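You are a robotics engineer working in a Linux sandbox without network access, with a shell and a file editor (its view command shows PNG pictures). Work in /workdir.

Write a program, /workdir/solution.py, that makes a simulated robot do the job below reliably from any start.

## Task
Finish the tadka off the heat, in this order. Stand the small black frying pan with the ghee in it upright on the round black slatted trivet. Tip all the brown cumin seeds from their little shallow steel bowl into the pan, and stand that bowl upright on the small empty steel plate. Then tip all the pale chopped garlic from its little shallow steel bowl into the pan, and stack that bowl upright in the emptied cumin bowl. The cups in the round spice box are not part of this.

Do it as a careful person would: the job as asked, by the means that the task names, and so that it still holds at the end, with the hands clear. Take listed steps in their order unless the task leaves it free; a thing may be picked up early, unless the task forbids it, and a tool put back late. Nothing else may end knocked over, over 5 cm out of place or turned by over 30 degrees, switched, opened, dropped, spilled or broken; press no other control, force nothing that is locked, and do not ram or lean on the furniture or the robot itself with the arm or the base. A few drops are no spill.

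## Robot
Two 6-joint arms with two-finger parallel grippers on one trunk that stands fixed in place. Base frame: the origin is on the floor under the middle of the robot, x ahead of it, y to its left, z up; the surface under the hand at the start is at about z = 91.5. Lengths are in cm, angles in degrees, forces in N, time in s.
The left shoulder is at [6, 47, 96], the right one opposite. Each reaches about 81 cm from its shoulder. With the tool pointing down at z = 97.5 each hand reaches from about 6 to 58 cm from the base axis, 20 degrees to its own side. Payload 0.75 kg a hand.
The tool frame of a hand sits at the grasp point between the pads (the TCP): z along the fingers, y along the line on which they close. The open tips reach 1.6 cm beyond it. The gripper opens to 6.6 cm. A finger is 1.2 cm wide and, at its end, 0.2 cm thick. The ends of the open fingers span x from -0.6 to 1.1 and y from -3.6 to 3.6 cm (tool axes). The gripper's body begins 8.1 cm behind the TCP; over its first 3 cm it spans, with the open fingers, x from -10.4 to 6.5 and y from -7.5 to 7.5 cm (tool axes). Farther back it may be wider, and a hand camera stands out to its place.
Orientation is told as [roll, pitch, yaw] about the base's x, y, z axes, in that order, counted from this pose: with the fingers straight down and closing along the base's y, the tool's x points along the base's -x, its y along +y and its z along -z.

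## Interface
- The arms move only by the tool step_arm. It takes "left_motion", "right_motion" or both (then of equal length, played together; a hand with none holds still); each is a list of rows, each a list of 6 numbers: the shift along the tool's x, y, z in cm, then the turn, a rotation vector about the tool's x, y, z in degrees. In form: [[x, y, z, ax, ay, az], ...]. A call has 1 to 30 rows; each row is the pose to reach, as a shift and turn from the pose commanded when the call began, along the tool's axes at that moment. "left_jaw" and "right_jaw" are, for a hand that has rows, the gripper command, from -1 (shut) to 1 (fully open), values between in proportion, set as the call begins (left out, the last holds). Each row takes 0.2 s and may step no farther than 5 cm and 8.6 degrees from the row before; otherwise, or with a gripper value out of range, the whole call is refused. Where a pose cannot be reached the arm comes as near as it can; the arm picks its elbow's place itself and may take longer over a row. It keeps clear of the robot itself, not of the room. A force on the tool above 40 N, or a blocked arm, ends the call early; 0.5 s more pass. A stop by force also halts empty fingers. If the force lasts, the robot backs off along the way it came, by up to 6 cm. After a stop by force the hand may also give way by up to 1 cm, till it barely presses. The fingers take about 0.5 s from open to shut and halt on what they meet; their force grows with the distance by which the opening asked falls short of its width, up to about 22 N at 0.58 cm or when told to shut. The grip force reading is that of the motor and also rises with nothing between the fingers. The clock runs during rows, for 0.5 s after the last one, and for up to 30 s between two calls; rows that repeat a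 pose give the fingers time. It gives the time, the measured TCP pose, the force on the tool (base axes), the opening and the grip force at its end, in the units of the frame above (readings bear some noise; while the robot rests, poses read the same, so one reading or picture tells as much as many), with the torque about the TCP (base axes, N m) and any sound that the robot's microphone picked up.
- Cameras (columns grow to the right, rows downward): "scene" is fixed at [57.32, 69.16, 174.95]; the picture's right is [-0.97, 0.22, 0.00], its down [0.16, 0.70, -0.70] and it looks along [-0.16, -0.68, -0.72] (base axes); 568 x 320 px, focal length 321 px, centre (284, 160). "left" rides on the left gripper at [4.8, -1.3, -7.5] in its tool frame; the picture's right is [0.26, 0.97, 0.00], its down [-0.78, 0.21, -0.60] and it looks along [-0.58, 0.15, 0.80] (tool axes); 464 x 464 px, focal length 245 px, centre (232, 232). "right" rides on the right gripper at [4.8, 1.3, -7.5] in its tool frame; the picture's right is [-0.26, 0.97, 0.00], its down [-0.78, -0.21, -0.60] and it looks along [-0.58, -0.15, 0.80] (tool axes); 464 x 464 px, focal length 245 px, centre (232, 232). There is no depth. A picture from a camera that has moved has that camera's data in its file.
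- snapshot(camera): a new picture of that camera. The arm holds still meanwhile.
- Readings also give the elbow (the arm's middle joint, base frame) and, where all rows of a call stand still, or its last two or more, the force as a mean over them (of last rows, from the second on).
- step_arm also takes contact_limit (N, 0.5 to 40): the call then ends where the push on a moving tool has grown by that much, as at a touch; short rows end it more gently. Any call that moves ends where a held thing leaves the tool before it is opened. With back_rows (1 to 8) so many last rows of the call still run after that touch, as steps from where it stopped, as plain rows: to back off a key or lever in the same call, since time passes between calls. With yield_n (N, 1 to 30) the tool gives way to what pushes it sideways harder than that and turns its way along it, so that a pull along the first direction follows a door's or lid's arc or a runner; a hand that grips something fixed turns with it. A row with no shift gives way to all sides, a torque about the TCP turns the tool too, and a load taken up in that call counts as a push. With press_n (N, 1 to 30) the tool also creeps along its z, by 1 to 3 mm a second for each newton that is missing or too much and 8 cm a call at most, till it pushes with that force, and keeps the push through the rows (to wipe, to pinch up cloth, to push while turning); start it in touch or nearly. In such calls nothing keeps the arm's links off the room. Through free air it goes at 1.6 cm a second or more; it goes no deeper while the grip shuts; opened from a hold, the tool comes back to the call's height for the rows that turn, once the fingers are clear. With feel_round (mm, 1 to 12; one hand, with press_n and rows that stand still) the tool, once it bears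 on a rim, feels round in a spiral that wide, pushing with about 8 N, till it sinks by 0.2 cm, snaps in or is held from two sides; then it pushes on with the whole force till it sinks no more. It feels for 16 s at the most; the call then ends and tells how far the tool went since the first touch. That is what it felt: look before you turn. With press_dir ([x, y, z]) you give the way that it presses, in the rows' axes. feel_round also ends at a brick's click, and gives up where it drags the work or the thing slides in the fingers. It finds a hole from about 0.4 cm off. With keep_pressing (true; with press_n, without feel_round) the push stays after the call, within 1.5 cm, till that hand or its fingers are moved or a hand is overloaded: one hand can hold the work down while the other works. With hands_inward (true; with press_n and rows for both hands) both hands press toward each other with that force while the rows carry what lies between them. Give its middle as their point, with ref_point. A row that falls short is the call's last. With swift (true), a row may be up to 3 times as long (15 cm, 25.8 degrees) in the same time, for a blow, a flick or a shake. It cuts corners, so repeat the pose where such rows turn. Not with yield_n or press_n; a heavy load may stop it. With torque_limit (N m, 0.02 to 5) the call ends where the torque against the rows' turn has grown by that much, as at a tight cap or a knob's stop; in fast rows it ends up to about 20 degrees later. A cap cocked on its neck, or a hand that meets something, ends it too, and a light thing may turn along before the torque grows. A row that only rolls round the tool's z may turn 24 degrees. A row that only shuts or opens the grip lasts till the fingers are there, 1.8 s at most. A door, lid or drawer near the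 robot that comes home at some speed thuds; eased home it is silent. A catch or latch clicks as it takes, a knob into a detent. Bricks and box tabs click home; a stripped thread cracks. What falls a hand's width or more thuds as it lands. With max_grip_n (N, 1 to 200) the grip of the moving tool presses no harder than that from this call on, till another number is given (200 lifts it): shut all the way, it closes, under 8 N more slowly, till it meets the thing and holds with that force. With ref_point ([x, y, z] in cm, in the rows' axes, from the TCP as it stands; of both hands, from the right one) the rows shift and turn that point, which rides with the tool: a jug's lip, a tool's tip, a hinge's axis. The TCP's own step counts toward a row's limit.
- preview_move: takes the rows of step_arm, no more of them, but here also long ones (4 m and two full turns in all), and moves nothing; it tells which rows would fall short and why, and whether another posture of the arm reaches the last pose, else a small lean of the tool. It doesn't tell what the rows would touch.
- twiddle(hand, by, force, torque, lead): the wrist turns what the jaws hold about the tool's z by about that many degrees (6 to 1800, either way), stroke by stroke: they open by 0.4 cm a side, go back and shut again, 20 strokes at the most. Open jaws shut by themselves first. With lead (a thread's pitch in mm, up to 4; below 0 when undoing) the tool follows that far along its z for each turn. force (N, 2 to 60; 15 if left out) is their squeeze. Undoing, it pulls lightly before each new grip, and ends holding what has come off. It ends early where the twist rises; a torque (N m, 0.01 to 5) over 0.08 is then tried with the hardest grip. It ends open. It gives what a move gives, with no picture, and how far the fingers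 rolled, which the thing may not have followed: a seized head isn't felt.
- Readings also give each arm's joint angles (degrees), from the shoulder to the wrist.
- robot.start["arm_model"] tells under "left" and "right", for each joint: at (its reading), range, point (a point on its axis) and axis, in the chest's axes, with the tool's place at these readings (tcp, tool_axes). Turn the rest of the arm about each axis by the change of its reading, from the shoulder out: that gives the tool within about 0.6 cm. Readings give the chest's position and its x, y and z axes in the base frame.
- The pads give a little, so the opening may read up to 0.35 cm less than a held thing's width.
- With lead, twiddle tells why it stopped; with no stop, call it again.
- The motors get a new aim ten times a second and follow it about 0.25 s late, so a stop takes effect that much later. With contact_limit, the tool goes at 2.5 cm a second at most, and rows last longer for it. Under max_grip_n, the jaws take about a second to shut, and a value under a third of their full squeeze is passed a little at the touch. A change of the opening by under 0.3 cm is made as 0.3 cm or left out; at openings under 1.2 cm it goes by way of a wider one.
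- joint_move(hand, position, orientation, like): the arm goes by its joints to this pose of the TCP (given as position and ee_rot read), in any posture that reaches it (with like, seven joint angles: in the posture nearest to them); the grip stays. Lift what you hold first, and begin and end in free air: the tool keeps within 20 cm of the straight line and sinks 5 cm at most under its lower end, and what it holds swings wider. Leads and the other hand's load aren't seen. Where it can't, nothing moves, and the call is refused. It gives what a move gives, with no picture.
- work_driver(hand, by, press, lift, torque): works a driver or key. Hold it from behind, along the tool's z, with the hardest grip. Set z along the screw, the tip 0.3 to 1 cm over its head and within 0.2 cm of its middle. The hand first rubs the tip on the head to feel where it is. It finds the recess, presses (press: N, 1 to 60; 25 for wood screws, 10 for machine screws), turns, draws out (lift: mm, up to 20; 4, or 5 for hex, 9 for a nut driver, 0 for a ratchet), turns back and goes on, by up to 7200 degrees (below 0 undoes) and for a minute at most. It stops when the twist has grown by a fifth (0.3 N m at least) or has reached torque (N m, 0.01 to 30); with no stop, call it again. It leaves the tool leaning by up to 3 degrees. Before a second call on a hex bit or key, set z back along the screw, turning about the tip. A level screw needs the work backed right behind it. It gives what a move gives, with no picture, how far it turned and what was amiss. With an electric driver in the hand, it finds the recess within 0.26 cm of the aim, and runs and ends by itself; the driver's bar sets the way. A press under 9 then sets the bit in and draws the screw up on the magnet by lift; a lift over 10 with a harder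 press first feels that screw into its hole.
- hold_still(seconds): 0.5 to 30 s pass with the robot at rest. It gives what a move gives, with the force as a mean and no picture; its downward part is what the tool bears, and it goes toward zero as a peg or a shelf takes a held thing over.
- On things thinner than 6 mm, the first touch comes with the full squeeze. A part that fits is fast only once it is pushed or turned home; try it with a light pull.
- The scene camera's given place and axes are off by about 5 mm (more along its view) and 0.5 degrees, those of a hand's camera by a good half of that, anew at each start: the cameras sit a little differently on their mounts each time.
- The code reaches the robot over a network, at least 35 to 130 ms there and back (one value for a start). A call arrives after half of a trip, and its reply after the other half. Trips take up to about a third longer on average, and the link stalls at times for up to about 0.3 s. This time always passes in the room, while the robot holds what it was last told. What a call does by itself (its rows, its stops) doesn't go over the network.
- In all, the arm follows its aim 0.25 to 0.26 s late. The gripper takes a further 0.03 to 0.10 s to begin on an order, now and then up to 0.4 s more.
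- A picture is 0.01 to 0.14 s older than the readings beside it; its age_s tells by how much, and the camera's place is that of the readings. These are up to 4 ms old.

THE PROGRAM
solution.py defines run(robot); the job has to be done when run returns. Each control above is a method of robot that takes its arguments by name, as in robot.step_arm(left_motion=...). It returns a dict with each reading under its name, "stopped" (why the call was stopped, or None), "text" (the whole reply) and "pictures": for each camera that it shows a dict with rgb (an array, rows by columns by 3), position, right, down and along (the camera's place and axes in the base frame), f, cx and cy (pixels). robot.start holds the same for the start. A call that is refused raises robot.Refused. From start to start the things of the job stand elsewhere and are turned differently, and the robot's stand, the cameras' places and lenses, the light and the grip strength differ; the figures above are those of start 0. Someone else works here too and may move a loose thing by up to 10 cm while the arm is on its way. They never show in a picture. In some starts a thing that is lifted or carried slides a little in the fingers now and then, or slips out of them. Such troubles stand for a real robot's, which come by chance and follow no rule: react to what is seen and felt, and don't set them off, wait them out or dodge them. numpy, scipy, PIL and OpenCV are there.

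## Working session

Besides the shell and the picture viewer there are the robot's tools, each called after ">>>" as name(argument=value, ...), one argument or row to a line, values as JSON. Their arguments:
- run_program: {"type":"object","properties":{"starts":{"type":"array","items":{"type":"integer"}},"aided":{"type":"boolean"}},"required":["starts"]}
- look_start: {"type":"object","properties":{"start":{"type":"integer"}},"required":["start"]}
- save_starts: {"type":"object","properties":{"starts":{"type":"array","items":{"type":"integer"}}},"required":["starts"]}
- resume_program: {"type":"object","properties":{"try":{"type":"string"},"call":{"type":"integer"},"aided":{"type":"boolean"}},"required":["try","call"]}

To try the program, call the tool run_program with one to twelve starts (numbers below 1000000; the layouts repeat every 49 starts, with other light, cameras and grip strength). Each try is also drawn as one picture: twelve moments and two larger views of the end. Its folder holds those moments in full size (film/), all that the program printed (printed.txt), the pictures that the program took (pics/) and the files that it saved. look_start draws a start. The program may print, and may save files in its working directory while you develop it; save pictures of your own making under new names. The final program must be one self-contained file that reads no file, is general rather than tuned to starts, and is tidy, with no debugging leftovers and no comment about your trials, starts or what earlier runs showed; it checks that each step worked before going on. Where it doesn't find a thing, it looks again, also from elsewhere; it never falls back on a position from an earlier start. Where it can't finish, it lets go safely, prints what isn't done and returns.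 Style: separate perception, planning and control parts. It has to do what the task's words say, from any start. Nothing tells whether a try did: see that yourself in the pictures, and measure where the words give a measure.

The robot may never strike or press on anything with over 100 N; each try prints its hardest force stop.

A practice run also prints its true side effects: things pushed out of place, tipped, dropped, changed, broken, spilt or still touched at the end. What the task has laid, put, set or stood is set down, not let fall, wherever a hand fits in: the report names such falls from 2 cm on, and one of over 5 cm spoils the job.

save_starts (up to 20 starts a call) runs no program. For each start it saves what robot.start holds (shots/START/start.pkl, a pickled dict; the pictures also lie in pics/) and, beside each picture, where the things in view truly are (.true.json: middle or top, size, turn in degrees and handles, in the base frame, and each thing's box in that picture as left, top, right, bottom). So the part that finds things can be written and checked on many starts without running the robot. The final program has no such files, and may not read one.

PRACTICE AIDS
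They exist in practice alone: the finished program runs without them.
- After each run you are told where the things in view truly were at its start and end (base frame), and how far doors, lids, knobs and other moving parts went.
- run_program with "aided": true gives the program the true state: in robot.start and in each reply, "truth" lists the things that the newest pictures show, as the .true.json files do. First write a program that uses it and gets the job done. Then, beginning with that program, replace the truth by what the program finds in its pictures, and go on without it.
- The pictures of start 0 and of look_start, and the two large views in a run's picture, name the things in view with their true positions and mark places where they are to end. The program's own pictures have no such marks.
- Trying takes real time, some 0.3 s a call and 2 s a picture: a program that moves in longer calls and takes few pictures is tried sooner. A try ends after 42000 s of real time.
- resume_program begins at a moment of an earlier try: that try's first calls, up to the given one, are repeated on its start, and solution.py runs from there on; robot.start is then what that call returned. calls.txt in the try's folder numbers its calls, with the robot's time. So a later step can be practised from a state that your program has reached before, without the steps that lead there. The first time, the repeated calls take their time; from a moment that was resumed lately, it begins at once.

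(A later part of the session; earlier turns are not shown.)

```bash
cd /workdir/dev; cat src/00_head.py src/15_things.py src/40_arm.py
```

```text
"""Finish a tadka: pan onto the trivet, cumin and garlic into it, the bowls stacked on the plate.

Lengths are in cm and angles in degrees. Poses are 4 x 4 matrices, singly or in stacks.
"""

import itertools
from collections import Counter
from dataclasses import dataclass

import cv2
import numpy as np
from numpy.linalg import inv, norm
from scipy.ndimage import maximum_filter
from scipy.spatial.transform import Rotation

# ----------------------------------------------------------------------------
# The things of the job, and the gripper
# ----------------------------------------------------------------------------

COUNTER = 91.5
CLUTTER = COUNTER + 3.2  # the top of low things that are not tracked, such as the hob's knobs
WORK_AREA = np.array([48.0, 0.0]), np.array([34.0, 58.0])  # middle and half widths


@dataclass(frozen=True, eq=False)
class Kind:
    """A round thing. Its pose lies in the middle of its rim, with x along its handle if it has one."""

    name: str
    radius: float
    height: float
    outline: np.ndarray
    shade: tuple  # range of its inside's log brightness, against what lies round it
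    warmth: tuple  # range of its inside's log of red over blue, likewise
    support: float = COUNTER

    @property
    def top(self):
        return self.support + self.height


def handle_point(radius):
    """The point of the pan's handle that far from the pan's middle."""
    return np.array([radius, 0.0, np.interp(radius, [8.0, 19.0], [0.0, 1.5])])


HANDLE = mirrored(strokes([7.6, 1.0, -0.07], [10.0, 1.1, 0.23], 5), strokes([12.5, 0.87, 0.7], [17.5, 0.86, 1.27], 9))

PAN = Kind("pan", 6.28, 3.3, ring(6.28), (-0.7, 1.2), (0.4, 1.4), COUNTER + 1.6)
TRIVET = Kind("trivet", 9.0, 1.8, np.concatenate([ring(9.0), ring(8.27, 0, 16)]), (-1.6, -0.35), (-0.12, 0.12))
PLATE = Kind("plate", 7.1, 1.5, np.concatenate([ring(7.14), ring(6.42, -0.9, 32)]), (-0.65, 0.55), (-0.15, 0.18))
CUMIN = Kind("cumin bowl", 3.06, 2.2, ring(3.0), (-1.6, -0.55), (0.2, 0.9))
GARLIC = Kind("garlic bowl", 3.06, 2.2, ring(3.06), (-0.55, 0.0), (0.07, 0.3))
EMPTY_BOWL = Kind("empty bowl", 3.06, 2.2, ring(3.06), (-0.7, 0.5), (-0.15, 0.2))
HOB = Kind("hob", 14.5, 1.3, None, (), ())  # its pose is at the pan's burner, and it runs on to the left
RIM_OVER = {PLATE: 1.1, CUMIN: 1.7}  # by how much a bowl's rim stands over the rim of what it rests in

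FULL_GAP = 6.6
FINGERTIP = np.array([0.33, 0.0, 1.6])  # in the tool frame, as are the next three
FINGER_PARTS = (np.array([(-0.2, 0, 1.65), (0.9, 0, 1.65), (0.9, 0.25, 1.65), (-1.7, 0, -6), (2.7, 0, -6), (2.6, 2.7, -5.6)]),
                np.array([(1.7, 0, -2.2), (1.7, 3, -2.2), (2.2, 3.6, -6), (-1.5, 3.6, -5), (-1.5, 0, -5), (2.2, 0, -6)]))
FINGER_EDGES = np.concatenate([strokes([0.9, 0.2, 1.4], [1.64, 1.28, -1.8], 14),
                               strokes([-0.16, 0, 1.4], [-0.73, 0, -1.8], 14),
                               strokes([0.55, 0, 1.57], [0.0, 0, 1.57], 3)])
HAND_BALLS = np.array([[0, -6, -9, 2.3], [0, -3, -9, 2.3], [0, 3, -9, 2.3], [0, 6, -9, 2.3], [5.3, 0, -8, 2.2],
                       [-8.7, 0, -12.2, 2.8], [0, 0, -16, 3.5], [0, 0, -20, 3.5], [0.4, 0, -4.5, 2.4]])


# ----------------------------------------------------------------------------
# Control: one arm
# ----------------------------------------------------------------------------

JOINT_LAG = np.array([0.15, 0.97, 0.45, 0.25, 0.22, 0.2])  # by how much friction holds each joint back
MOST_ROWS = 30
LONGEST_ROW = 4.8, 8.3


class Setback(Exception):
    """Something did not work out; the step can be tried again."""


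class Arm:
    """Follows tool paths, leading the joints by their friction and allowing for their sag."""

    def __init__(self, robot, side):
        self.robot, self.side = robot, side
        self.kin = Kinematics(robot.start["arm_model"][side], np.array(robot.start["chest position"]))
        self.read(robot.start)
        self.aim, self.lead = self.reading, np.zeros(6)
        self.mount = mount_error(robot.start["pictures"][side], self.reading, self.gap)
        self.bowl_grip = rim_grip(1 if side == "right" else -1)

    @property
    def pose(self):
        return self.kin.actual(self.reading)

    def read(self, reply):
        turned = Rotation.from_euler("xyz", reply[self.side + "_ee_rot"], degrees=True).as_rotvec(degrees=True)
        self.reading = shift(reply[self.side + "_position"]) @ turn(turned) @ FINGERS_DOWN
        self.gap = reply[self.side + "_finger_gap"]

    def view(self):
        view = View(self.robot.snapshot(camera=self.side)["pictures"][self.side],
                    self.pose @ self.mount @ inv(self.reading))
        view.hide_fingers(self.pose, self.gap)
        return view

    def commands(self, path):
        """The poses to command so that the tool follows the path, and the joints' lead at its end."""
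        kin, aim = self.kin, self.kin.actual(self.aim)
        before = kin.inverse(self.pose)
        waist, led = before[0], kin.forward(before + self.lead)
        sag, twist = origin(aim) - origin(led), rotation_vector(aim @ inv(led))
        lead, poses = self.lead, [self.aim]
        for angles in kin.inverse(path):
            lead = np.clip(lead + 8 * JOINT_LAG * (angles - before), -JOINT_LAG, JOINT_LAG)
            before, led, swung = angles, kin.forward(angles + lead), turn(Z, angles[0] - waist)
            pose = turn(apply(swung, twist)) @ led
            pose[:3, 3] = origin(led) + apply(swung, sag)
            poses.append(kin.as_read(kin.within_reach(pose, 0.1)))
        return through(poses, *LONGEST_ROW), lead

    def send(self, poses, **options):
        """One call of step_arm. Returns why it stopped early, or None."""
        local = inv(self.aim) @ poses
        rows = np.hstack([origin(local), rotation_vector(local)]).round(4).tolist()
        try:
            reply = self.robot.step_arm(**{self.side + "_motion": rows}, **options)
        except self.robot.Refused as refusal:
            raise Setback(f"a move of the {self.side} arm was refused: {refusal}") from refusal
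        self.read(reply)
        self.aim = self.reading if reply["stopped"] else poses[-1]
        return reply["stopped"]

    def follow(self, path):
        """Runs a path. Near full stretch friction reads as a large force, so a stop there is not final at once."""
        (poses, lead), stops = self.commands(path), 0
        while len(poses):
            part = np.array_split(poses, (len(poses) - 1) // MOST_ROWS + 1)[0]
            stopped = self.send(part)
            if not stopped:
                poses = poses[len(part):]
            elif stops < 3 and "force" in stopped and self.kin.span - norm(self.kin.stretch(self.pose)) < 6.0:
                reached = np.argmin(norm(origin(part) - origin(self.reading), axis=1))
                poses, stops = through([self.aim, *poses[reached:]], *LONGEST_ROW), stops + 1
            else:
                self.lead = np.zeros(6)
                raise Setback(f"the {self.side} arm was stopped: {stopped}")
        self.lead = lead

    def move(self, goal, step=1.5):
        self.follow(line(self.pose, goal, step))

    def settle(self, goal, tolerance=0.2, step=1.5):
        """Moves to the goal, and corrects until the readings agree with it."""
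        for _ in range(3):
            if norm(origin(goal) - origin(self.pose)) > tolerance or norm(rotation_vector(inv(goal) @ self.pose)) > 2:
                self.move(goal, step)

    def lower(self, goal, beyond):
        """Goes down to the goal, and up to `beyond` under it, until something holds the tool back. Then eases off."""
        self.settle(rise(2.2) @ goal, 0.15, 0.6)
        self.move(rise(1.0) @ goal, 0.4)
        heights = [np.inf, np.inf, origin(self.pose)[2] - origin(goal)[2]]
        for _ in range(10):
            if self.send(np.array([rise(-0.25) @ self.aim, rise(-0.5) @ self.aim])):
                break
            heights.append(origin(self.pose)[2] - origin(goal)[2])
            if heights[-1] < -beyond or heights[-3 if heights[-1] < 0.5 else -4] - heights[-1] < 0.3:
                self.send(np.array([rise(0.8) @ self.aim, rise(1.6) @ self.aim]))
                break
        self.lead = np.zeros(6)

    def lift(self, height, step=1.0):
        self.move(self.kin.within_reach(rise(height) @ self.pose), step)

    def travel(self, angles):
        """Takes the empty hand there, first up out of whatever it is among."""
        if np.abs(angles - self.kin.inverse(self.pose)).max() > 3.0:
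            if origin(self.pose)[2] < COUNTER + 9.0:
                self.lift(COUNTER + 10.0 - origin(self.pose)[2])
            self.follow(plan_route(self.kin, self.pose, angles))

    def wait(self, seconds, **options):
        return self.send(np.array([self.aim] * round(seconds / 0.2)), **options)

    def jaws(self, gap):
        for _ in range(3):
            if not self.wait(0.6, **{self.side + "_jaw": 2 * gap / FULL_GAP - 1}):
                break
```

```bash
cd /workdir/dev; cat src/10_geometry.py src/30_plan.py
```

```text
# ----------------------------------------------------------------------------
# Geometry
# ----------------------------------------------------------------------------

X, Y, Z = np.eye(3)
FINGERS_DOWN = np.diag([-1.0, 1.0, -1.0, 1.0])


def shift(offset):
    offset = np.asarray(offset, float)
    pose = np.tile(np.eye(4), offset.shape[:-1] + (1, 1))
    pose[..., :3, 3] = offset
    return pose


def turn(axis, angle=1.0):
    vector = np.asarray(angle, float)[..., None] * axis
    pose = shift(np.zeros_like(vector))
    matrices = Rotation.from_rotvec(vector.reshape(-1, 3), degrees=True).as_matrix()
    pose[..., :3, :3] = matrices.reshape(vector.shape + (3,))
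    return pose


def rise(height):
    return shift(np.asarray(height, float)[..., None] * Z)


def stand(point, yaw):
    return shift(point) @ turn(Z, yaw)


def origin(pose):
    return pose[..., :3, 3]


def apply(pose, points):
    return np.asarray(points, float) @ np.swapaxes(pose[..., :3, :3], -1, -2) + (
        origin(pose) if np.ndim(points) == 1 else origin(pose)[..., None, :])


def rotation_vector(pose):
    return Rotation.from_matrix(pose[..., :3, :3]).as_rotvec(degrees=True)


def heading(vector):
    vector = np.asarray(vector)
    return np.degrees(np.arctan2(vector[..., 1], vector[..., 0]))


def direction(angle):
    angle = np.radians(angle)
    return np.stack([np.cos(angle), np.sin(angle), np.zeros_like(angle)], -1)


def wrap(angle):
    return (angle + 180.0) % 360.0 - 180.0


def apart(a, b):
    """Horizontal distance between points."""
    return np.linalg.norm(np.asarray(a)[..., :2] - np.asarray(b)[..., :2], axis=-1)


def at_height(point, height):
    return np.array([point[0], point[1], height])


def line(start, end, step=2.0, swing=5.0):
    """Poses after `start` up to `end`, in steps of at most `step` and `swing`."""
    offset, spin = origin(end) - origin(start), rotation_vector(end @ inv(start))
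    count = int(max(np.linalg.norm(offset) / step, np.linalg.norm(spin) / swing)) + 1
    share = np.arange(1, count + 1) / count
    poses = turn(spin, share) @ start
    poses[:, :3, 3] = origin(start) + share[:, None] * offset
    return poses


def through(poses, step=2.0, swing=5.0):
    """Straight lines from the first pose through all the others."""
    return np.concatenate([line(a, b, step, swing) for a, b in zip(poses[:-1], poses[1:])])


def circle(radius, height=0.0, count=48):
    return radius * direction(np.arange(count) * 360.0 / count) + height * Z


def ring(radius, height=0.0, count=48):
    """A circle as an outline: an array of short strokes."""
    points = circle(radius, height, count)
    along = 0.05 * np.cross(Z, points) / radius
    return np.stack([points - along, points + along], 1)


def strokes(start, end, count):
    points = np.linspace(start, end, count + 1)
    return np.stack([points[:-1], points[1:]], 1)


def mirrored(*outlines):
    half = np.concatenate(outlines)
    return np.concatenate([half, half * [1, -1, 1]])


def grid(centre, half_widths, counts):
    axes = [np.linspace(-w, w, n) if n > 1 else [0.0] for w, n in zip(half_widths, counts)]
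    return centre + np.stack(np.meshgrid(*axes, indexing="ij"), -1).reshape(-1, len(axes))


class Kinematics:
    """One arm, from the robot's own model, and how its true tool pose differs from the one read.

    Its angles are the waist's heading, the upper arm's elevation, the elbow's bend,
    and the wrist's roll, pitch and roll.
    """

    STRAIGHT = turn(Y, 90.0)

    def __init__(self, model, chest):
        self.skew, self.height_error = np.eye(4), 0.0
        points = np.array(model["point"]) + chest
        self.shoulder, elbow, wrist = points[1], points[3], points[5]
        tool = shift(np.array(model["tcp"]) + chest)
        tool[:3, :3] = Rotation.from_matrix(np.array(model["tool_axes"]).T).as_matrix()
        self.upper, self.fore = norm(elbow - self.shoulder), norm(wrist - elbow)
        self.hand, self.span = norm(origin(tool) - wrist), self.upper + self.fore
        self.home = self.inverse(tool)
        forearm, side = (wrist - elbow) / self.fore, np.cross(Z, direction(self.home[0]))
        axes, at, ranges = (np.delete(model[key], 2, 0) for key in ("axis", "at", "range"))
        signs = np.sign((axes * [Z, -side, side, forearm, side, tool[:3, 2]]).sum(1))
        ends = self.home[:, None] + signs[:, None] * (ranges - at[:, None])
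        self.low, self.high = ends.min(1), ends.max(1)

    def actual(self, readings):
        return rise(-self.height_error) @ readings @ self.skew

    def as_read(self, poses):
        return rise(self.height_error) @ poses @ self.skew.T

    def forward(self, angles):
        waist, lift, bend, roll, pitch, spin = np.moveaxis(angles, -1, 0)
        elbow = stand(self.shoulder, waist) @ turn(Y, -lift) @ shift(self.upper * X)
        wrist = elbow @ turn(Y, bend) @ shift(self.fore * X)
        tool = wrist @ turn(X, roll) @ turn(Y, pitch) @ turn(X, spin) @ shift(self.hand * X)
        return self.actual(tool @ self.STRAIGHT)

    def stretch(self, poses):
        """The vector from the shoulder to the wrist."""
        poses = self.as_read(poses)
        return origin(poses) - self.hand * poses[..., :3, 2] - self.shoulder

    def inverse(self, poses):
        """Angles with the elbow up and the wrist pitched forward."""
        stretch = self.stretch(poses)
        length = norm(stretch, axis=-1)
        slope = np.degrees(np.arcsin(stretch[..., 2] / length))

        def corner(a, b):
            cosine = (a * a + length * length - b * b) / (2 * a * length)
            return np.degrees(np.arccos(np.clip(cosine, -1, 1)))

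        above, below = corner(self.upper, self.fore), corner(self.fore, self.upper)
        forearm = turn(Z, heading(stretch)) @ turn(Y, below - slope)
        m = np.swapaxes(forearm, -1, -2)[..., :3, :3] @ (self.as_read(poses) @ self.STRAIGHT.T)[..., :3, :3]
        wrist = [np.arctan2(m[..., 1, 0], -m[..., 2, 0]), np.arccos(np.clip(m[..., 0, 0], -1, 1)),
                 np.arctan2(m[..., 0, 1], m[..., 0, 2])]
        return np.stack([heading(stretch), slope + above, above + below, *np.degrees(wrist)], -1)

    def slack(self, paths):
        """How far each path stays from the arm's limits: about cm, below 0 if it cannot be run."""
        angles = self.inverse(paths)
        limits = np.minimum(angles - self.low, self.high - angles).min(-1) / 4 - 1
        reach = self.span - 0.8 - norm(self.stretch(paths), axis=-1)
        bent = (angles[..., 4] - 10) / 4
        slack = np.minimum(np.minimum(limits, reach), bent).min(-1)
        jump = np.abs(np.diff(angles, axis=-2)).max((-1, -2), initial=0)
        return np.where(jump > 120, np.minimum(slack, -5.0), slack)

    def within_reach(self, pose, spare=1.0):
        """The pose, drawn level toward the shoulder as far as the arm needs."""
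        stretch = self.stretch(pose)
        excess = norm(stretch[:2]) - np.sqrt((self.span - spare) ** 2 - stretch[2] ** 2)
        return shift(-max(excess, 0.0) * direction(heading(stretch))) @ pose


# ----------------------------------------------------------------------------
# Planning. A layout maps each kind of thing to its pose.
# ----------------------------------------------------------------------------

# The hand with its fingertips at the origin, pointing down and along x, so that its camera looks straight down.
HAND = turn(Y, -35.0) @ FINGERS_DOWN @ turn(Z, 180.0) @ shift(-FINGERTIP)
RIM_DEPTH = 1.15
BOWL_BALLS = np.c_[circle(2.0, -1.1, 8), np.full(8, 1.1)]
PAN_LIFT = 4.0
GOOD_ENOUGH = 2.5  # merit, which counts about the cm that are to spare


def rim_grip(side):
    """The tool's pose on a bowl, pinching its left (+1) or right (-1) wall."""
    return shift(side * 3.0 * Y) @ turn(X, -side * 9.0) @ shift([0.7, 0.0, -RIM_DEPTH]) @ HAND


def handle_grip(radius=8.9, lean=0.0, depth=3.0):
    """The tool's pose on the pan, astride its handle."""
    return stand(handle_point(radius), 180.0) @ turn(X, lean) @ HAND @ rise(depth)


def swing_grip(lean=0.0):
    return handle_grip(9.3, lean, 2.4)


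def hover(kin, place):
    """The tool's pose for looking down on a place, turned a little since the wrist cannot roll to dead ahead."""
    side = np.sign(kin.shoulder[1])
    return stand(place, heading(place - kin.shoulder) - 25.0 * side) @ shift(-3.0 * X) @ HAND


def yaw_of(pose):
    return heading(pose[..., :3, 0])


def obstacles(layout, without=None):
    """Upright cylinders, as rows of the top's middle and the radius."""
    rows = [[*origin(pose), kind.radius] for kind, pose in layout.items() if kind is not without]
    rows += [[*apply(layout[PAN], handle_point(radius) + 0.5 * Z), 1.3] for radius in (8, 11, 14, 16.5, 19)]
    rows += [[*origin(layout[HOB]) + y * Y, HOB.radius] for y in range(5, 50, 5)]
    return np.array(rows)


def shortfall(poses, balls, cylinders, floor, margin=1.3):
    """By how much each pose must rise for its balls to clear the floor and the cylinders."""
    centres, radii = apply(poses, balls[:, :3]), balls[:, 3]
    gaps = np.maximum(apart(centres[..., None, :], cylinders) - cylinders[:, 3], 0.0)
    overlap = (radii[:, None] + margin) ** 2 - gaps ** 2
    needed = np.where(overlap > 0, cylinders[:, 2] + np.sqrt(np.abs(overlap)), 0.0).max(-1)
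    return (np.maximum(needed, floor + radii) - centres[..., 2]).max(-1)


def bowl_lift(bowls, grip, cylinders):
    """By how much each pose of a held bowl must rise for it and the hand to pass freely."""
    return np.maximum(np.maximum(shortfall(bowls, BOWL_BALLS, cylinders, COUNTER + 2.4, 1.9),
                                 shortfall(bowls @ grip, HAND_BALLS, cylinders, CLUTTER + 0.6)), 0.0)


def facing(kin, place, sense):
    """Poses at a place, turned to one side of the way from the shoulder, and what each turn costs."""
    turns = np.arange(15.0, 111.0, 7.5)
    return stand(place, heading(place - kin.shoulder) + sense * turns), np.abs(turns - 35.0) / 200


@dataclass
class Plan:
    merit: float
    poses: np.ndarray


def best(merits, poses, costs=0.0):
    index = np.argmax(np.minimum(merits, GOOD_ENOUGH) - costs)
    return Plan(min(merits[index], GOOD_ENOUGH), poses[index])


def plan_stance(kin, grip, sense, place, layout, bowl):
    """The pose in which a bowl at that place is best taken or set down.

    `sense` tells to which side the hand is turned: its wrist cannot roll from one to the other while it carries.
    """
    bowls, costs = facing(kin, place, sense)
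    slack = kin.slack(np.stack([bowls, rise(3.0) @ bowls], 1) @ grip)
    cylinders = obstacles(layout, bowl)
    beside = cylinders[apart(cylinders, place) > cylinders[:, 3] - bowl.radius + 0.5]
    tall = beside[beside[:, 2] > place[2] + 1.5]
    room = (apart(tall, place) - tall[:, 3]).min(initial=99.0) - bowl.radius - 1.0
    finger = apply(bowls, [[0.0, 1.5 * np.sign(origin(grip)[1]) * bowl.radius, 0.0]])
    finger_room = (apart(finger, beside) - beside[:, 3]).min(1) - 0.5
    crowding = np.maximum(shortfall(bowls @ grip, HAND_BALLS, cylinders, CLUTTER, 2.5), 0.0)
    return best(np.min([slack, finger_room, GOOD_ENOUGH - 1.5 * crowding], 0).clip(max=room), bowls, costs)


def plan_pour(kin, grip, sense, layout, bowl, last_tilt=125.0):
    """The poses of a held bowl as it tips about its lip, low over the pan."""
    pan, tilts = origin(layout[PAN]), np.r_[0.0, 25.0, np.linspace(50.0, last_tilt, 7)]
    aside = -np.sign(origin(grip)[1])
    frames, costs = facing(kin, pan + 2.0 * Z, sense)
    held_back = shift(-np.interp(tilts, [0, 50], [4.0, 0.0])[:, None] * direction(heading(pan - kin.shoulder)))
    paths = []
    for bearing in (45.0, 60.0, 75.0, 90.0, 105.0):
        lip = direction(aside * bearing)
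        tipping = shift(-1.0 * lip) @ turn(np.cross(Z, lip), tilts) @ shift(-bowl.radius * lip)
        paths.append(held_back @ frames[:, None] @ tipping)
    paths = np.concatenate(paths)
    lifts = bowl_lift(paths, grip, obstacles(layout, bowl))
    paths = rise(lifts) @ paths
    return best(kin.slack(paths @ grip), paths, np.tile(costs, 5) + 0.25 * lifts[:, 2:].mean(1))


def plan_look(kin, grip, target, distance, layout, bowl):
    """The pose of a held bowl, back from a target, to its side and over it, at which the camera sees past it."""
    turns = np.arange(-30.0, 31.0, 10.0)
    bowls = target @ turn(Z, turns) @ shift(distance * np.array([-1.0, -np.sign(origin(grip)[1]), 1.0]))
    bowls = np.array([kin.within_reach(pose, 2.0) for pose in bowls @ grip]) @ inv(grip)
    lifts = bowl_lift(bowls, grip, obstacles(layout, bowl))
    bowls = rise(lifts) @ bowls
    return best(kin.slack(bowls[:, None] @ grip).clip(max=1.0), bowls, np.abs(turns) / 60 + lifts / 4)


def plan_carry(kin, grip, start, goal, layout, bowl):
    """The tool's way from one pose of a held bowl to another, no higher than it has to be."""
    bowls = line(start, goal, 1.5, 4.0)
    lifts = bowl_lift(bowls, grip, obstacles(layout, bowl))
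    lifts[-1] = 0.0
    steps = np.abs(np.subtract.outer(np.arange(len(lifts)), np.arange(len(lifts))))
    lifts = (lifts - 0.6 * np.maximum(steps - 1, 0)).max(1)
    path = [kin.within_reach(pose, 0.6) for pose in rise(lifts) @ bowls @ grip]
    return through(np.array([start @ grip, rise(lifts[0]) @ start @ grip, *path, goal @ grip]))


def plan_route(kin, start, goal_angles):
    """The empty hand's way by its joints, arching over what stands on the counter."""
    first = kin.inverse(start)
    share = np.linspace(0.0, 1.0, int(np.abs(goal_angles - first).max() / 5) + 8)[:, None]
    direct = first + (goal_angles - first) * np.interp(share, [0.08, 0.92], [0, 1])
    arch = np.interp(share, [0, 0.2, 0.8, 1], [0, 1, 1, 0]) * [0, 1, 0, 0, 0, 0]
    for lift in np.arange(0.0, 30.0, 2.0):
        path = kin.forward(direct + lift * arch)
        lowest = (apply(path, HAND_BALLS[:, :3])[..., 2] - HAND_BALLS[:, 3]).min(1)
        if np.minimum(lowest, origin(path)[:, 2] - 3.0)[arch[:, 1] == 1].min() > COUNTER + 10.0:
            break
    return path[1:]


def pan_way(start, goal):
    """The pan's poses from where it stands, up, across and down."""
    return np.array([start, *line(rise(PAN_LIFT) @ start, rise(PAN_LIFT) @ goal, 4.0, 12.0), goal])


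def short_of(start, goal, distance=12.0):
    """The pose on the way that is so far from the goal."""
    poses = line(start, goal, 0.5)
    return poses[np.argmin(np.abs(apart(origin(poses), origin(goal)) - distance))]


def pan_on_trivet(layout, yaw):
    return stand(origin(layout[TRIVET]) + PAN.height * Z, yaw)


def plan_swing(kin, pan, yaw):
    """The tool's way as its loose jaws turn the standing pan by the handle, leaning as far as reach demands."""
    angle = wrap(yaw - yaw_of(pan))
    share = np.linspace(0.0, 1.0, int(abs(angle) / 2) + 6)
    pans = pan @ turn(Z, (angle + 5.0 * np.sign(angle)) * share)
    leans = np.sign(angle) * np.arange(0.0, 50.0, 5.0)
    paths = np.array([pans @ swing_grip(lean * (1 - share)) for lean in leans])
    return best(kin.slack(np.concatenate([rise(3.0) @ paths[:, :1], paths], 1)), paths, np.abs(leans) / 30)


def plan_pan(kin, layout, room_left):
    """The pan's poses where it is gripped and where it is set down.

    `room_left` maps headings of the handle on the trivet to the merit of the steps that follow.
    """
    pan = layout[PAN]
    toward = wrap(heading(kin.shoulder - origin(pan)) - yaw_of(pan))
    swings = np.sign(toward) * np.arange(0.0, abs(toward) + 1.0, 4.0)
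    options = list(itertools.product(swings, room_left))
    ends = np.array([[pan @ turn(Z, swing), pan_on_trivet(layout, yaw)] for swing, yaw in options])
    merits = [min(kin.slack(pan_way(*pair) @ handle_grip()), room_left[yaw]) for pair, (_, yaw) in zip(ends, options)]
    costs = [1.4 * (swing != 0) + abs(swing) / 25 + abs(wrap(yaw - yaw_of(pan) - swing)) / 300 for swing, yaw in options]
    return best(np.array(merits), ends, np.array(costs))


def relay_places(view, layout, bowl):
    """Places on the bare counter where a bowl can be left for the other hand, and the room round each."""
    places = grid(at_height(WORK_AREA[0], COUNTER), [WORK_AREA[1][0], 24.0, 0.0], [29, 21, 1])
    cylinders = obstacles(layout, bowl)
    room = (apart(places[:, None], cylinders) - cylinders[:, 3]).min(1) - bowl.radius
    free = (room > 1.5) & bare_counter(view, places, bowl.radius + 1.5)
    places, room = places[free], np.minimum(room[free], 5.0)
    return places + bowl.height * Z, room + 2.0 * bare_counter(view, places, bowl.radius + 3.5)
```

```bash
cd /workdir/dev; cat src/20_vision.py hook.py
```

```text
# ----------------------------------------------------------------------------
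# Perception
# ----------------------------------------------------------------------------

HEIGHT_COST = 0.07  # what a match loses where the thing would stand 1 cm too high or too low


def blurred(image, width):
    return cv2.GaussianBlur(image, (0, 0), width)


class View:
    """A picture with its camera, whose given pose is put right by `correction`."""

    def __init__(self, picture, correction=np.eye(4)):
        self.rgb = np.asarray(picture["rgb"], np.float32)
        self.axes = np.array([picture["right"], picture["down"], picture["along"]]) @ correction[:3, :3].T
        self.position = apply(correction, picture["position"])
        self.focal, self.centre = picture["f"], np.array([picture["cx"], picture["cy"]]) - 0.5
        self.hidden = np.zeros(self.rgb.shape[:2], np.uint8)
        tones = np.dstack([blurred(self.rgb.mean(-1), 0.8), 3 * blurred(self.rgb[..., 0] - self.rgb[..., 2], 1.3)])
        gx, gy = (cv2.Sobel(tones, -1, *order, scale=0.125) for order in ((1, 0), (0, 1)))
        energy = (gx * gx + gy * gy).sum(-1)
        doubled_angle = np.stack([(gx * gx - gy * gy).sum(-1), 2 * (gx * gy).sum(-1)], -1)
        self.edges = doubled_angle / (np.sqrt(energy * blurred(energy, 4.0)) + 6.0)[..., None]

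    def project(self, points):
        local = (points - self.position) @ self.axes.T
        return self.centre + self.focal * local[..., :2] / np.maximum(local[..., 2:], 0.5)

    def on_level(self, point, height):
        """The point at that height which shows where this one does."""
        ray = point - self.position
        return point + ray * (height - point[2]) / ray[2]

    def resolution(self, point):
        """Pixels per cm at that point."""
        return self.focal / max(norm(point - self.position), 5.0)

    def hide(self, points):
        """Leaves out the part of the picture that a solid with these corners covers."""
        cover = np.zeros_like(self.hidden)
        cv2.fillConvexPoly(cover, cv2.convexHull(self.project(points).round().astype(np.int32)), 1)
        self.hidden |= cv2.dilate(cover, np.ones((9, 9), np.uint8))

    def hide_fingers(self, tool, gap):
        for part, side in itertools.product(FINGER_PARTS, (1, -1)):
            self.hide(apply(tool, (part + gap / 2 * Y) * [1, side, 1]))

    def hide_thing(self, kind, pose):
        self.hide(apply(pose, np.vstack([circle(kind.radius + 0.15), circle(0.85 * kind.radius, -kind.height)])))
        if kind is PAN:
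            self.hide(apply(pose, grid(handle_point(13.0), [7.0, 1.3, 0.8], [2, 2, 2])))

    def sample(self, image, pixels):
        flat = pixels.reshape(-1, 2).astype(np.float32)
        table = np.pad(flat, ((0, -len(flat) % 1024), (0, 0))).reshape(-1, 1024, 2)
        values = cv2.remap(image, table, None, cv2.INTER_LINEAR, borderMode=cv2.BORDER_REPLICATE)
        values = values.reshape((-1,) + image.shape[2:])[:len(flat)]
        return values.reshape(pixels.shape[:-1] + image.shape[2:])

    def shows(self, pixels):
        inside = ((pixels >= 1) & (pixels <= np.array(self.rgb.shape[1::-1]) - 2)).all(-1)
        return inside & (self.sample(self.hidden, pixels) == 0)

    def tones(self, points, grain=0.08):
        """Log brightness and log of red over blue at the points, NaN where they do not show."""
        width = max(0.6, grain * self.resolution(points.reshape(-1, 3).mean(0)))
        pixels = self.project(points)
        logs = np.log(self.sample(blurred(self.rgb, width), pixels) + 10.0)
        tones = np.stack([logs.mean(-1), logs[..., 0] - logs[..., 2]], -1)
        return np.where(self.shows(pixels)[..., None], tones, np.nan)

    def match(self, outline, poses, blur=0.7):
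        """How well the outline follows edges at each pose: 0 by chance, 1 or more where it lies on them."""
        starts, ends = (self.project(apply(poses, outline[:, end])) for end in (0, 1))
        pixels, (u, v) = (starts + ends) / 2, np.moveaxis(ends - starts, -1, 0)
        edges = self.sample(blurred(self.edges, max(blur, 0.7)), pixels)
        agreement = (edges[..., 0] * (v * v - u * u) - edges[..., 1] * 2 * u * v) / (u * u + v * v + 1e-9)
        seen = self.shows(pixels)
        return (agreement * seen).sum(-1) / np.maximum(seen.sum(-1), 0.35 * len(outline))


def fit(view, outline, pose_of, half_widths, counts, blur, rounds=3, cost=0.0):
    """The best pose of an outline, and its match: a grid search over parameters, then on finer grids.

    `pose_of` turns rows of parameters into poses; `cost` is what the match loses at a half width.
    """
    half_widths, counts = np.asarray(half_widths, float), np.asarray(counts)
    candidates, steps = grid(0.0, half_widths, counts), 2 * half_widths / np.maximum(counts - 1, 2)
    finer = np.where(half_widths > 0, 5, 1)
    for _ in range(rounds + 1):
        matches = view.match(outline, pose_of(candidates), blur)
        best = np.argmax(matches - ((candidates / np.maximum(half_widths, 1e-6)) ** 2 * cost).sum(1))
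        chosen, candidates = candidates[best], grid(candidates[best], steps, finer)
        steps, blur = steps / 2, blur / 2
    return pose_of(chosen[None])[0], matches[best]


def quartiles(samples):
    """The quartiles of each row's samples; NaN where under a tenth of them are known."""
    known = np.isfinite(samples[..., 0]).sum(1)
    ranks = (np.outer([0.25, 0.5, 0.75], known)).astype(int)
    values = np.sort(samples, axis=1)[np.arange(len(samples)), ranks]
    return np.where((known > samples.shape[1] / 10)[:, None], values, np.nan)


def disc(radius, height=0.0):
    return np.vstack([circle(radius * share, height, n) for share, n in ((0.2, 4), (0.45, 8), (0.7, 12), (1.0, 16))])


def unlikeness(view, kind, places, counter=None):
    """How much the colours at each place speak against that kind of thing standing there.

    Given the counter's tones, the thing must also show as a whole and have bare counter round it.
    """
    if kind is PAN and counter is None:
        return unlike_pan_rim(view, places)
    border = view.tones(places[:, None] + circle(kind.radius + 1.2 + kind.height / 2, -0.7 * kind.height))
    inside = quartiles(view.tones(places[:, None] + disc(0.75 * kind.radius, -0.3 * kind.height)))
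    around = quartiles(border)
    shade, warmth = inside[1, :, 0] - around[1, :, 0], inside[2, :, 1] - around[1, :, 1]
    faults = [2 * np.abs(shade - np.clip(shade, *kind.shade)), 5 * np.abs(warmth - np.clip(warmth, *kind.warmth))]
    if counter is not None:
        faults.append(3 * np.maximum(np.isnan(border[..., 0]).mean(1) - 0.3, 0))
        if kind is not PAN:
            faults += [np.maximum(around[2, :, 0] - around[0, :, 0] - 0.3, 0) / 2,
                       np.maximum(np.abs(around[1] - counter) - [0.25, 0.06], 0) @ [2, 5]]
    return np.nansum(faults, 0)


def unlike_pan_rim(view, places):
    """From close by the ghee may not show, but the pan's rim does: a bright band round a dark wall."""
    wall, *band = (view.tones(places[:, None] + circle(PAN.radius + out), 0.03) for out in (-0.65, 0.0, 0.17, 0.35))
    contrast = np.nan_to_num(quartiles(np.max(band, 0) - wall)[2, :, 0])
    return 2 * np.maximum(1.15 - contrast, 0.0)


def counter_tones(view):
    """The bare counter's tones, as the commonest ones before the robot."""
    tones = view.tones(grid([40.0, 0.0, COUNTER], [12, 45, 0], [13, 46, 1]))
    return quartiles(tones[None])[1, 0]


def with_handle(view, pose):
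    """The pan's pose, turned the way that its handle points, and the match of rim and handle."""
    poses = stand(origin(pose), np.arange(0.0, 360.0, 3.0))
    middle = np.array([handle_point(radius) for radius in np.arange(8.0, 18.0)])
    brightness = quartiles(view.tones(apply(poses, middle)))[2, :, 0]
    paleness = np.nan_to_num(brightness - np.log(view.rgb.mean() + 10.0), nan=0.0)
    blur = 0.25 * view.resolution(origin(pose))
    pose = poses[np.argmax(view.match(HANDLE, poses, blur) - np.maximum(paleness, -0.5))]
    pose, _ = fit(view, np.concatenate([PAN.outline, HANDLE]), lambda p: pose @ stand(p[:, :3], p[:, 3]),
                  [0.4, 0.4, 0.6, 5.0], [5, 5, 5, 7], blur / 2)
    return pose, min(view.match(PAN.outline, pose[None])[0], view.match(HANDLE, pose[None])[0] + 0.3)


def candidates(view, kind, middle, spread, avoid, counter):
    """The few places within `spread` of `middle` where a coarse search makes the thing most likely."""
    resolution = view.resolution(middle)
    step = float(np.clip(3.0 / resolution, 0.3, 0.8))
    steps = [step, step, min(step * view.focal / resolution / kind.radius, 0.9)]
    counts = np.ceil(2 * np.asarray(spread) / steps).astype(int) + 1
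    places = grid(middle, spread, counts)
    matches = np.concatenate([view.match(kind.outline[::2], shift(part), 0.55 * step * resolution)
                              for part in np.array_split(places, len(places) // 4000 + 1)])
    matches -= HEIGHT_COST * (places[:, 2] - middle[2]) ** 2
    peaks = matches == maximum_filter(matches.reshape(counts), (5, 5, 3)).ravel()
    for other in avoid:
        peaks &= apart(places, other) > 4.0
    peaks = np.flatnonzero(peaks)[np.argsort(-matches[peaks])[:80]]
    if len(peaks) == 0:
        return []
    promise = matches[peaks] - unlikeness(view, kind, places[peaks], counter) / 2
    return places[peaks[np.argsort(-promise)[:4]]]


def find(view, kind, expected, spread, avoid=(), counter=None, handle=False):
    """The thing's pose within `spread` (along x, y and z) of the expected one, or None.

    With `handle`, that must show too, and tells how the thing is turned.
    """
    middle, found = origin(expected), []
    for place in candidates(view, kind, middle, spread, avoid, counter):
        axes = np.array([X, Y, view.on_level(place, place[2] + 1.0) - place])
        pose, score = fit(view, kind.outline, lambda p: shift(place - middle + p @ axes) @ expected,
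                          [0.8, 0.8, min(spread[2], 0.6)], [13, 13, 7 if spread[2] else 1],
                          0.08 * view.resolution(middle))
        if handle:
            pose, score = with_handle(view, pose)
        score -= unlikeness(view, kind, origin(pose)[None], counter)[0]
        if score > 0.6:
            found.append((score - HEIGHT_COST * (origin(pose)[2] - middle[2]) ** 2, pose))
    return max(found, key=lambda pair: pair[0], default=(0.0, None))[1]


def search(view, kind, avoid):
    """The pose of a thing that may stand anywhere in the work area, or None."""
    return find(view, kind, shift(at_height(WORK_AREA[0], kind.top)), [*WORK_AREA[1], 0.0], avoid,
                counter_tones(view), handle=kind is PAN)


def find_in_grip(view, kind, tool, expected):
    """The pose of a held thing, which may have slid or swung between the pads, or None.

    A bowl's rim tells little about its tilt, so that is only changed where no shift fits.
    """
    pads = tool @ shift(FINGERTIP * [1, 1, 0.4])
    pads = stand(origin(pads), heading(pads[:3, 1]) - 90.0)

    def pose_of(p):
        return pads @ shift(p[:, :3]) @ turn(p[:, 3:] @ [X, Y]) @ inv(pads) @ expected

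    if kind is PAN:
        pose, match = fit(view, np.concatenate([kind.outline, HANDLE]), pose_of, [1.0, 0.25, 0.9, 4.0, 14.0],
                          [7, 3, 7, 3, 13], 4.0, 4, cost=0.06)
        return pose if match > 1.0 else None
    for tilts, counts in (([0.0, 0.0], [13, 9, 9, 1, 1]), ([12.0, 24.0], [9, 3, 7, 5, 7])):
        pose, match = fit(view, kind.outline, pose_of, [1.2, 0.7, 1.0, *tilts], counts, 3.0, 4,
                          cost=np.array([0.05, 0.05, 0.15, 0.1, 0.1]))
        if match > 0.9:
            return pose
    return None


def holds_food(view, bowl):
    """Whether the floor of the bowl at that pose looks grainy rather than smooth."""
    floor = grid(0.0, [2.2, 2.2, 0.0], [25, 25, 1])
    floor = apply(bowl, floor[norm(floor, axis=1) < 2.2] - 1.9 * Z)
    grain = np.abs(view.tones(floor, 0.03) - view.tones(floor, 0.15))
    return quartiles(grain[None])[2, 0, 0] > 0.055


def hand_error(kin, sightings):
    """The turn that makes sightings of one thing agree, and by how much they still disagree.

    Each is the tool's pose as read, and the thing's place in the tool's frame.
    """
    readings, places = map(np.array, zip(*sightings))
    tools = kin.actual(readings)
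    seen = origin(tools @ shift(places))
    effects = np.radians(tools[:, :3, :3] @ np.cross(np.eye(3), places[:, None]))
    misses, effects = seen - seen.mean(0), effects - effects.mean(0)
    trust = 1 / np.array([0.08, 0.08, 0.4])
    rows = np.vstack([*(effects * trust[:, None]), np.eye(3) / 4.0])
    wanted = np.r_[(misses * trust).ravel(), -0.4 * rotation_vector(kin.skew) / 4.0]
    change = np.linalg.lstsq(rows, wanted, rcond=None)[0]
    return turn(change), apart(misses, effects @ change).max()


def mount_error(picture, tool, gap):
    """The shift that puts a hand camera where it truly sits on the tool, as the open fingers tell it."""
    pose, match = fit(View(picture), mirrored(FINGER_EDGES + gap / 2 * Y), lambda p: tool @ shift(p),
                      [0.7] * 3, [11] * 3, 2.5)
    return inv(pose) @ tool if match > 0.8 else np.eye(4)


def bare_counter(view, places, radius):
    """Whether nothing but counter shows round each place."""
    tones = view.tones(places[:, None] + np.vstack([disc(0.8 * radius), circle(radius, 0, 24)]), 0.2)
    middle = quartiles(tones)[1]
    even = (np.abs(tones - middle[:, None]) < [0.17, 0.05]).all((1, 2))
    return even & (np.abs(middle - counter_tones(view)) < [0.2, 0.05]).all(1)




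# ---- development hook ----
import pickle, time, traceback
LOG=[]; OUT=open('dev.txt','w'); DEPTH=[0]; TRUTH={}; NOW=[0]
np.set_printoptions(precision=2,suppress=True,linewidth=200)
def say(*a,**k): print(' '*DEPTH[0],*a,file=OUT,flush=True,**k)
TN={'pan':'small frying pan','trivet':'trivet','plate':'chilli plate','cumin bowl':'cumin bowl','garlic bowl':'garlic bowl'}
def tplace(kind):
    t=TRUTH.get(TN.get(kind.name))
    if not t: return None
    c=np.array(t['centre'])
    if kind.name=='pan': c=c-6.65*direction(t['yaw']); c[2]+=.7
    else: c[2]+=kind.height/2
    return c
def short(a):
    if isinstance(a,Kind): return a.name
    if isinstance(a,Arm): return a.side
    if isinstance(a,tuple): return '('+','.join(map(short,a))+')'
    if isinstance(a,np.ndarray) and a.shape==(4,4): return '%s@%.0f'%(origin(a).round(1),yaw_of(a))
    return '' if callable(a) or isinstance(a,(View,dict)) else str(a)
def trace(cls,name,after=None):
    f=getattr(cls,name)
    def g(s,*a,**k):
        say('%.0f'%NOW[0],name,*map(short,a)); DEPTH[0]+=1
        try:
            r=f(s,*a,**k)
            if after: after(s,r,*a)
            return r
        except Setback as e: say('!!',e); raise
        except ValueError: say('!!',traceback.format_exc()); raise
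        finally: DEPTH[0]-=1
    setattr(cls,name,g)
def tsay(k):
    t=TRUTH.get(TN.get(k.name)); return 'true %s yaw %s tilt %s'%(tplace(k),t['yaw'],t['tilt']) if t else ''
for n in('move_pan','tip','put','take','recover'): trace(Cook,n)
trace(Cook,'set_down',lambda s,r,*a:say('ends',*[k.name[0]+' '+tsay(k)[5:] for k in(PAN,CUMIN,GARLIC)]) if TRUTH else 0)
trace(Cook,'inspect',lambda s,r,arm,k,*a:say('=',short(s.layout[k]),'skew',rotation_vector(arm.kin.skew).round(1),'h %.2f'%arm.kin.height_error,'bias',s.scene_bias[:2]))
trace(Cook,'plan_relay',lambda s,r,*a:say(r[0],short(r[1]),short(r[2])))
_spot=Cook.spot
def spot(s,view,kind):
    r=_spot(s,view,kind); say('sight #%d'%view.no,kind.name,short(r),'moved %.1f'%apart(origin(r),origin(s.layout[kind])),'vis %.0f'%(100*view.shows(view.project(apply(r,kind.outline[:48,0]))).mean()),tsay(kind)); return r
Cook.spot=spot
trace(Cook,'aim_at',lambda s,r,k:say('=',short(s.layout[k])))
_he=hand_error
def hand_error(kin,s):
    c,d=_he(kin,s); say('hand_error',rotation_vector(c).round(1),'disagree %.2f'%d); return c,d
_find=find
def find(view,kind,*a,**k):
    p=_find(view,kind,*a,**k); LOG[view.no]['fits'].append((kind.name,p,a[:2]))
    if p is None: say('none #%d'%view.no,kind.name,origin(a[0]),np.array(a[1]))
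    return p
_fig=find_in_grip
def find_in_grip(view,kind,tool,expected,*a):
    p=_fig(view,kind,tool,expected,*a); LOG[view.no]['fits'].append((kind.name,p,(tool,expected))); L=COOK[0].load
    if p is None: say('grip #%d none'%view.no)
    else:
        say('match %.2f'%view.match(kind.outline,p[None])[0],end='')
        d=(handle_grip() if kind is PAN else L.arm.bowl_grip)@inv(tool)@p
        say('grip #%d'%view.no,origin(d),rotation_vector(d).round(1),'gap',L.arm.gap,'at',origin(p),'tilt %.0f'%np.degrees(np.arccos(min(p[2,2],1))),tsay(L.kind))
    return p
_vi=View.__init__
def vi(s,picture,correction=np.eye(4)):
    _vi(s,picture,correction); s.no=len(LOG); LOG.append(dict(picture=picture,correction=correction,fits=[],hidden=s.hidden,truth=dict(TRUTH),t=NOW[0]))
View.__init__=vi
_av=Arm.view
def av(s):
    v=_av(s); LOG[v.no].update(tool=s.pose,gap=s.gap,side=s.side,hidden=v.hidden.copy()); return v
Arm.view=av
_follow=Arm.follow
def follow(s,path,**k):
    r=_follow(s,path); e=origin(s.pose)-origin(path[-1]); sl=s.kin.slack(path)
    if norm(e)>1.4 or sl<0: say('.',s.side[0],origin(path[-1]).round(1),'err',e,'slack %.1f'%sl,k or '',r)
    return r
Arm.follow=follow
_jaws=Arm.jaws
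def jaws(s,g):
    L=COOK[0].load; b=tsay(L.kind) if L else ''; _jaws(s,g)
    if g==0: say('shut gap',s.gap)
    elif L: say('release',b)
Arm.jaws=jaws
_lower=Arm.lower
def lower(s,goal,b):
    _lower(s,goal,b); say('lowered to',origin(s.pose)-origin(goal))
Arm.lower=lower
_hf=holds_food
def holds_food(v,b):
    r=_hf(v,b); say('food #%d'%v.no,r); return r
COOK=[]; _ci=Cook.__init__
def ci(s,r): COOK.append(s); _ci(s,r)
Cook.__init__=ci
class Spy:
    def __init__(s,r): s.r=r; s.start=r.start; s.Refused=r.Refused; s.note(r.start)
    def note(s,o):
        TRUTH.update({t['name']:t for t in o.get('truth',[])}); NOW[0]=o.get('time_s',NOW[0])
        x=[l for l in o['text'].split('\n') if not l.startswith(('left_','right_','chest','time','picture','Pic','stops so far')) and 'allow a turn' not in l] if 'time_s' in o and o is not s.start else []
        if x or o.get('stopped'): say('>>',o.get('stopped'),[l[:200] for l in x if not o.get('stopped') or o['stopped'] not in l])
        return o
    def __getattr__(s,n): return lambda *a,**k: s.note(getattr(s.r,n)(*a,**k))
_run=run
def run(robot):
    try: _run(Spy(robot))
    except Exception: say(traceback.format_exc()); print(traceback.format_exc()[-400:])
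    for a in COOK[0].arms: say(a.side,'mount',origin(a.mount))
    pickle.dump(LOG,open('log.pkl','wb'))
```

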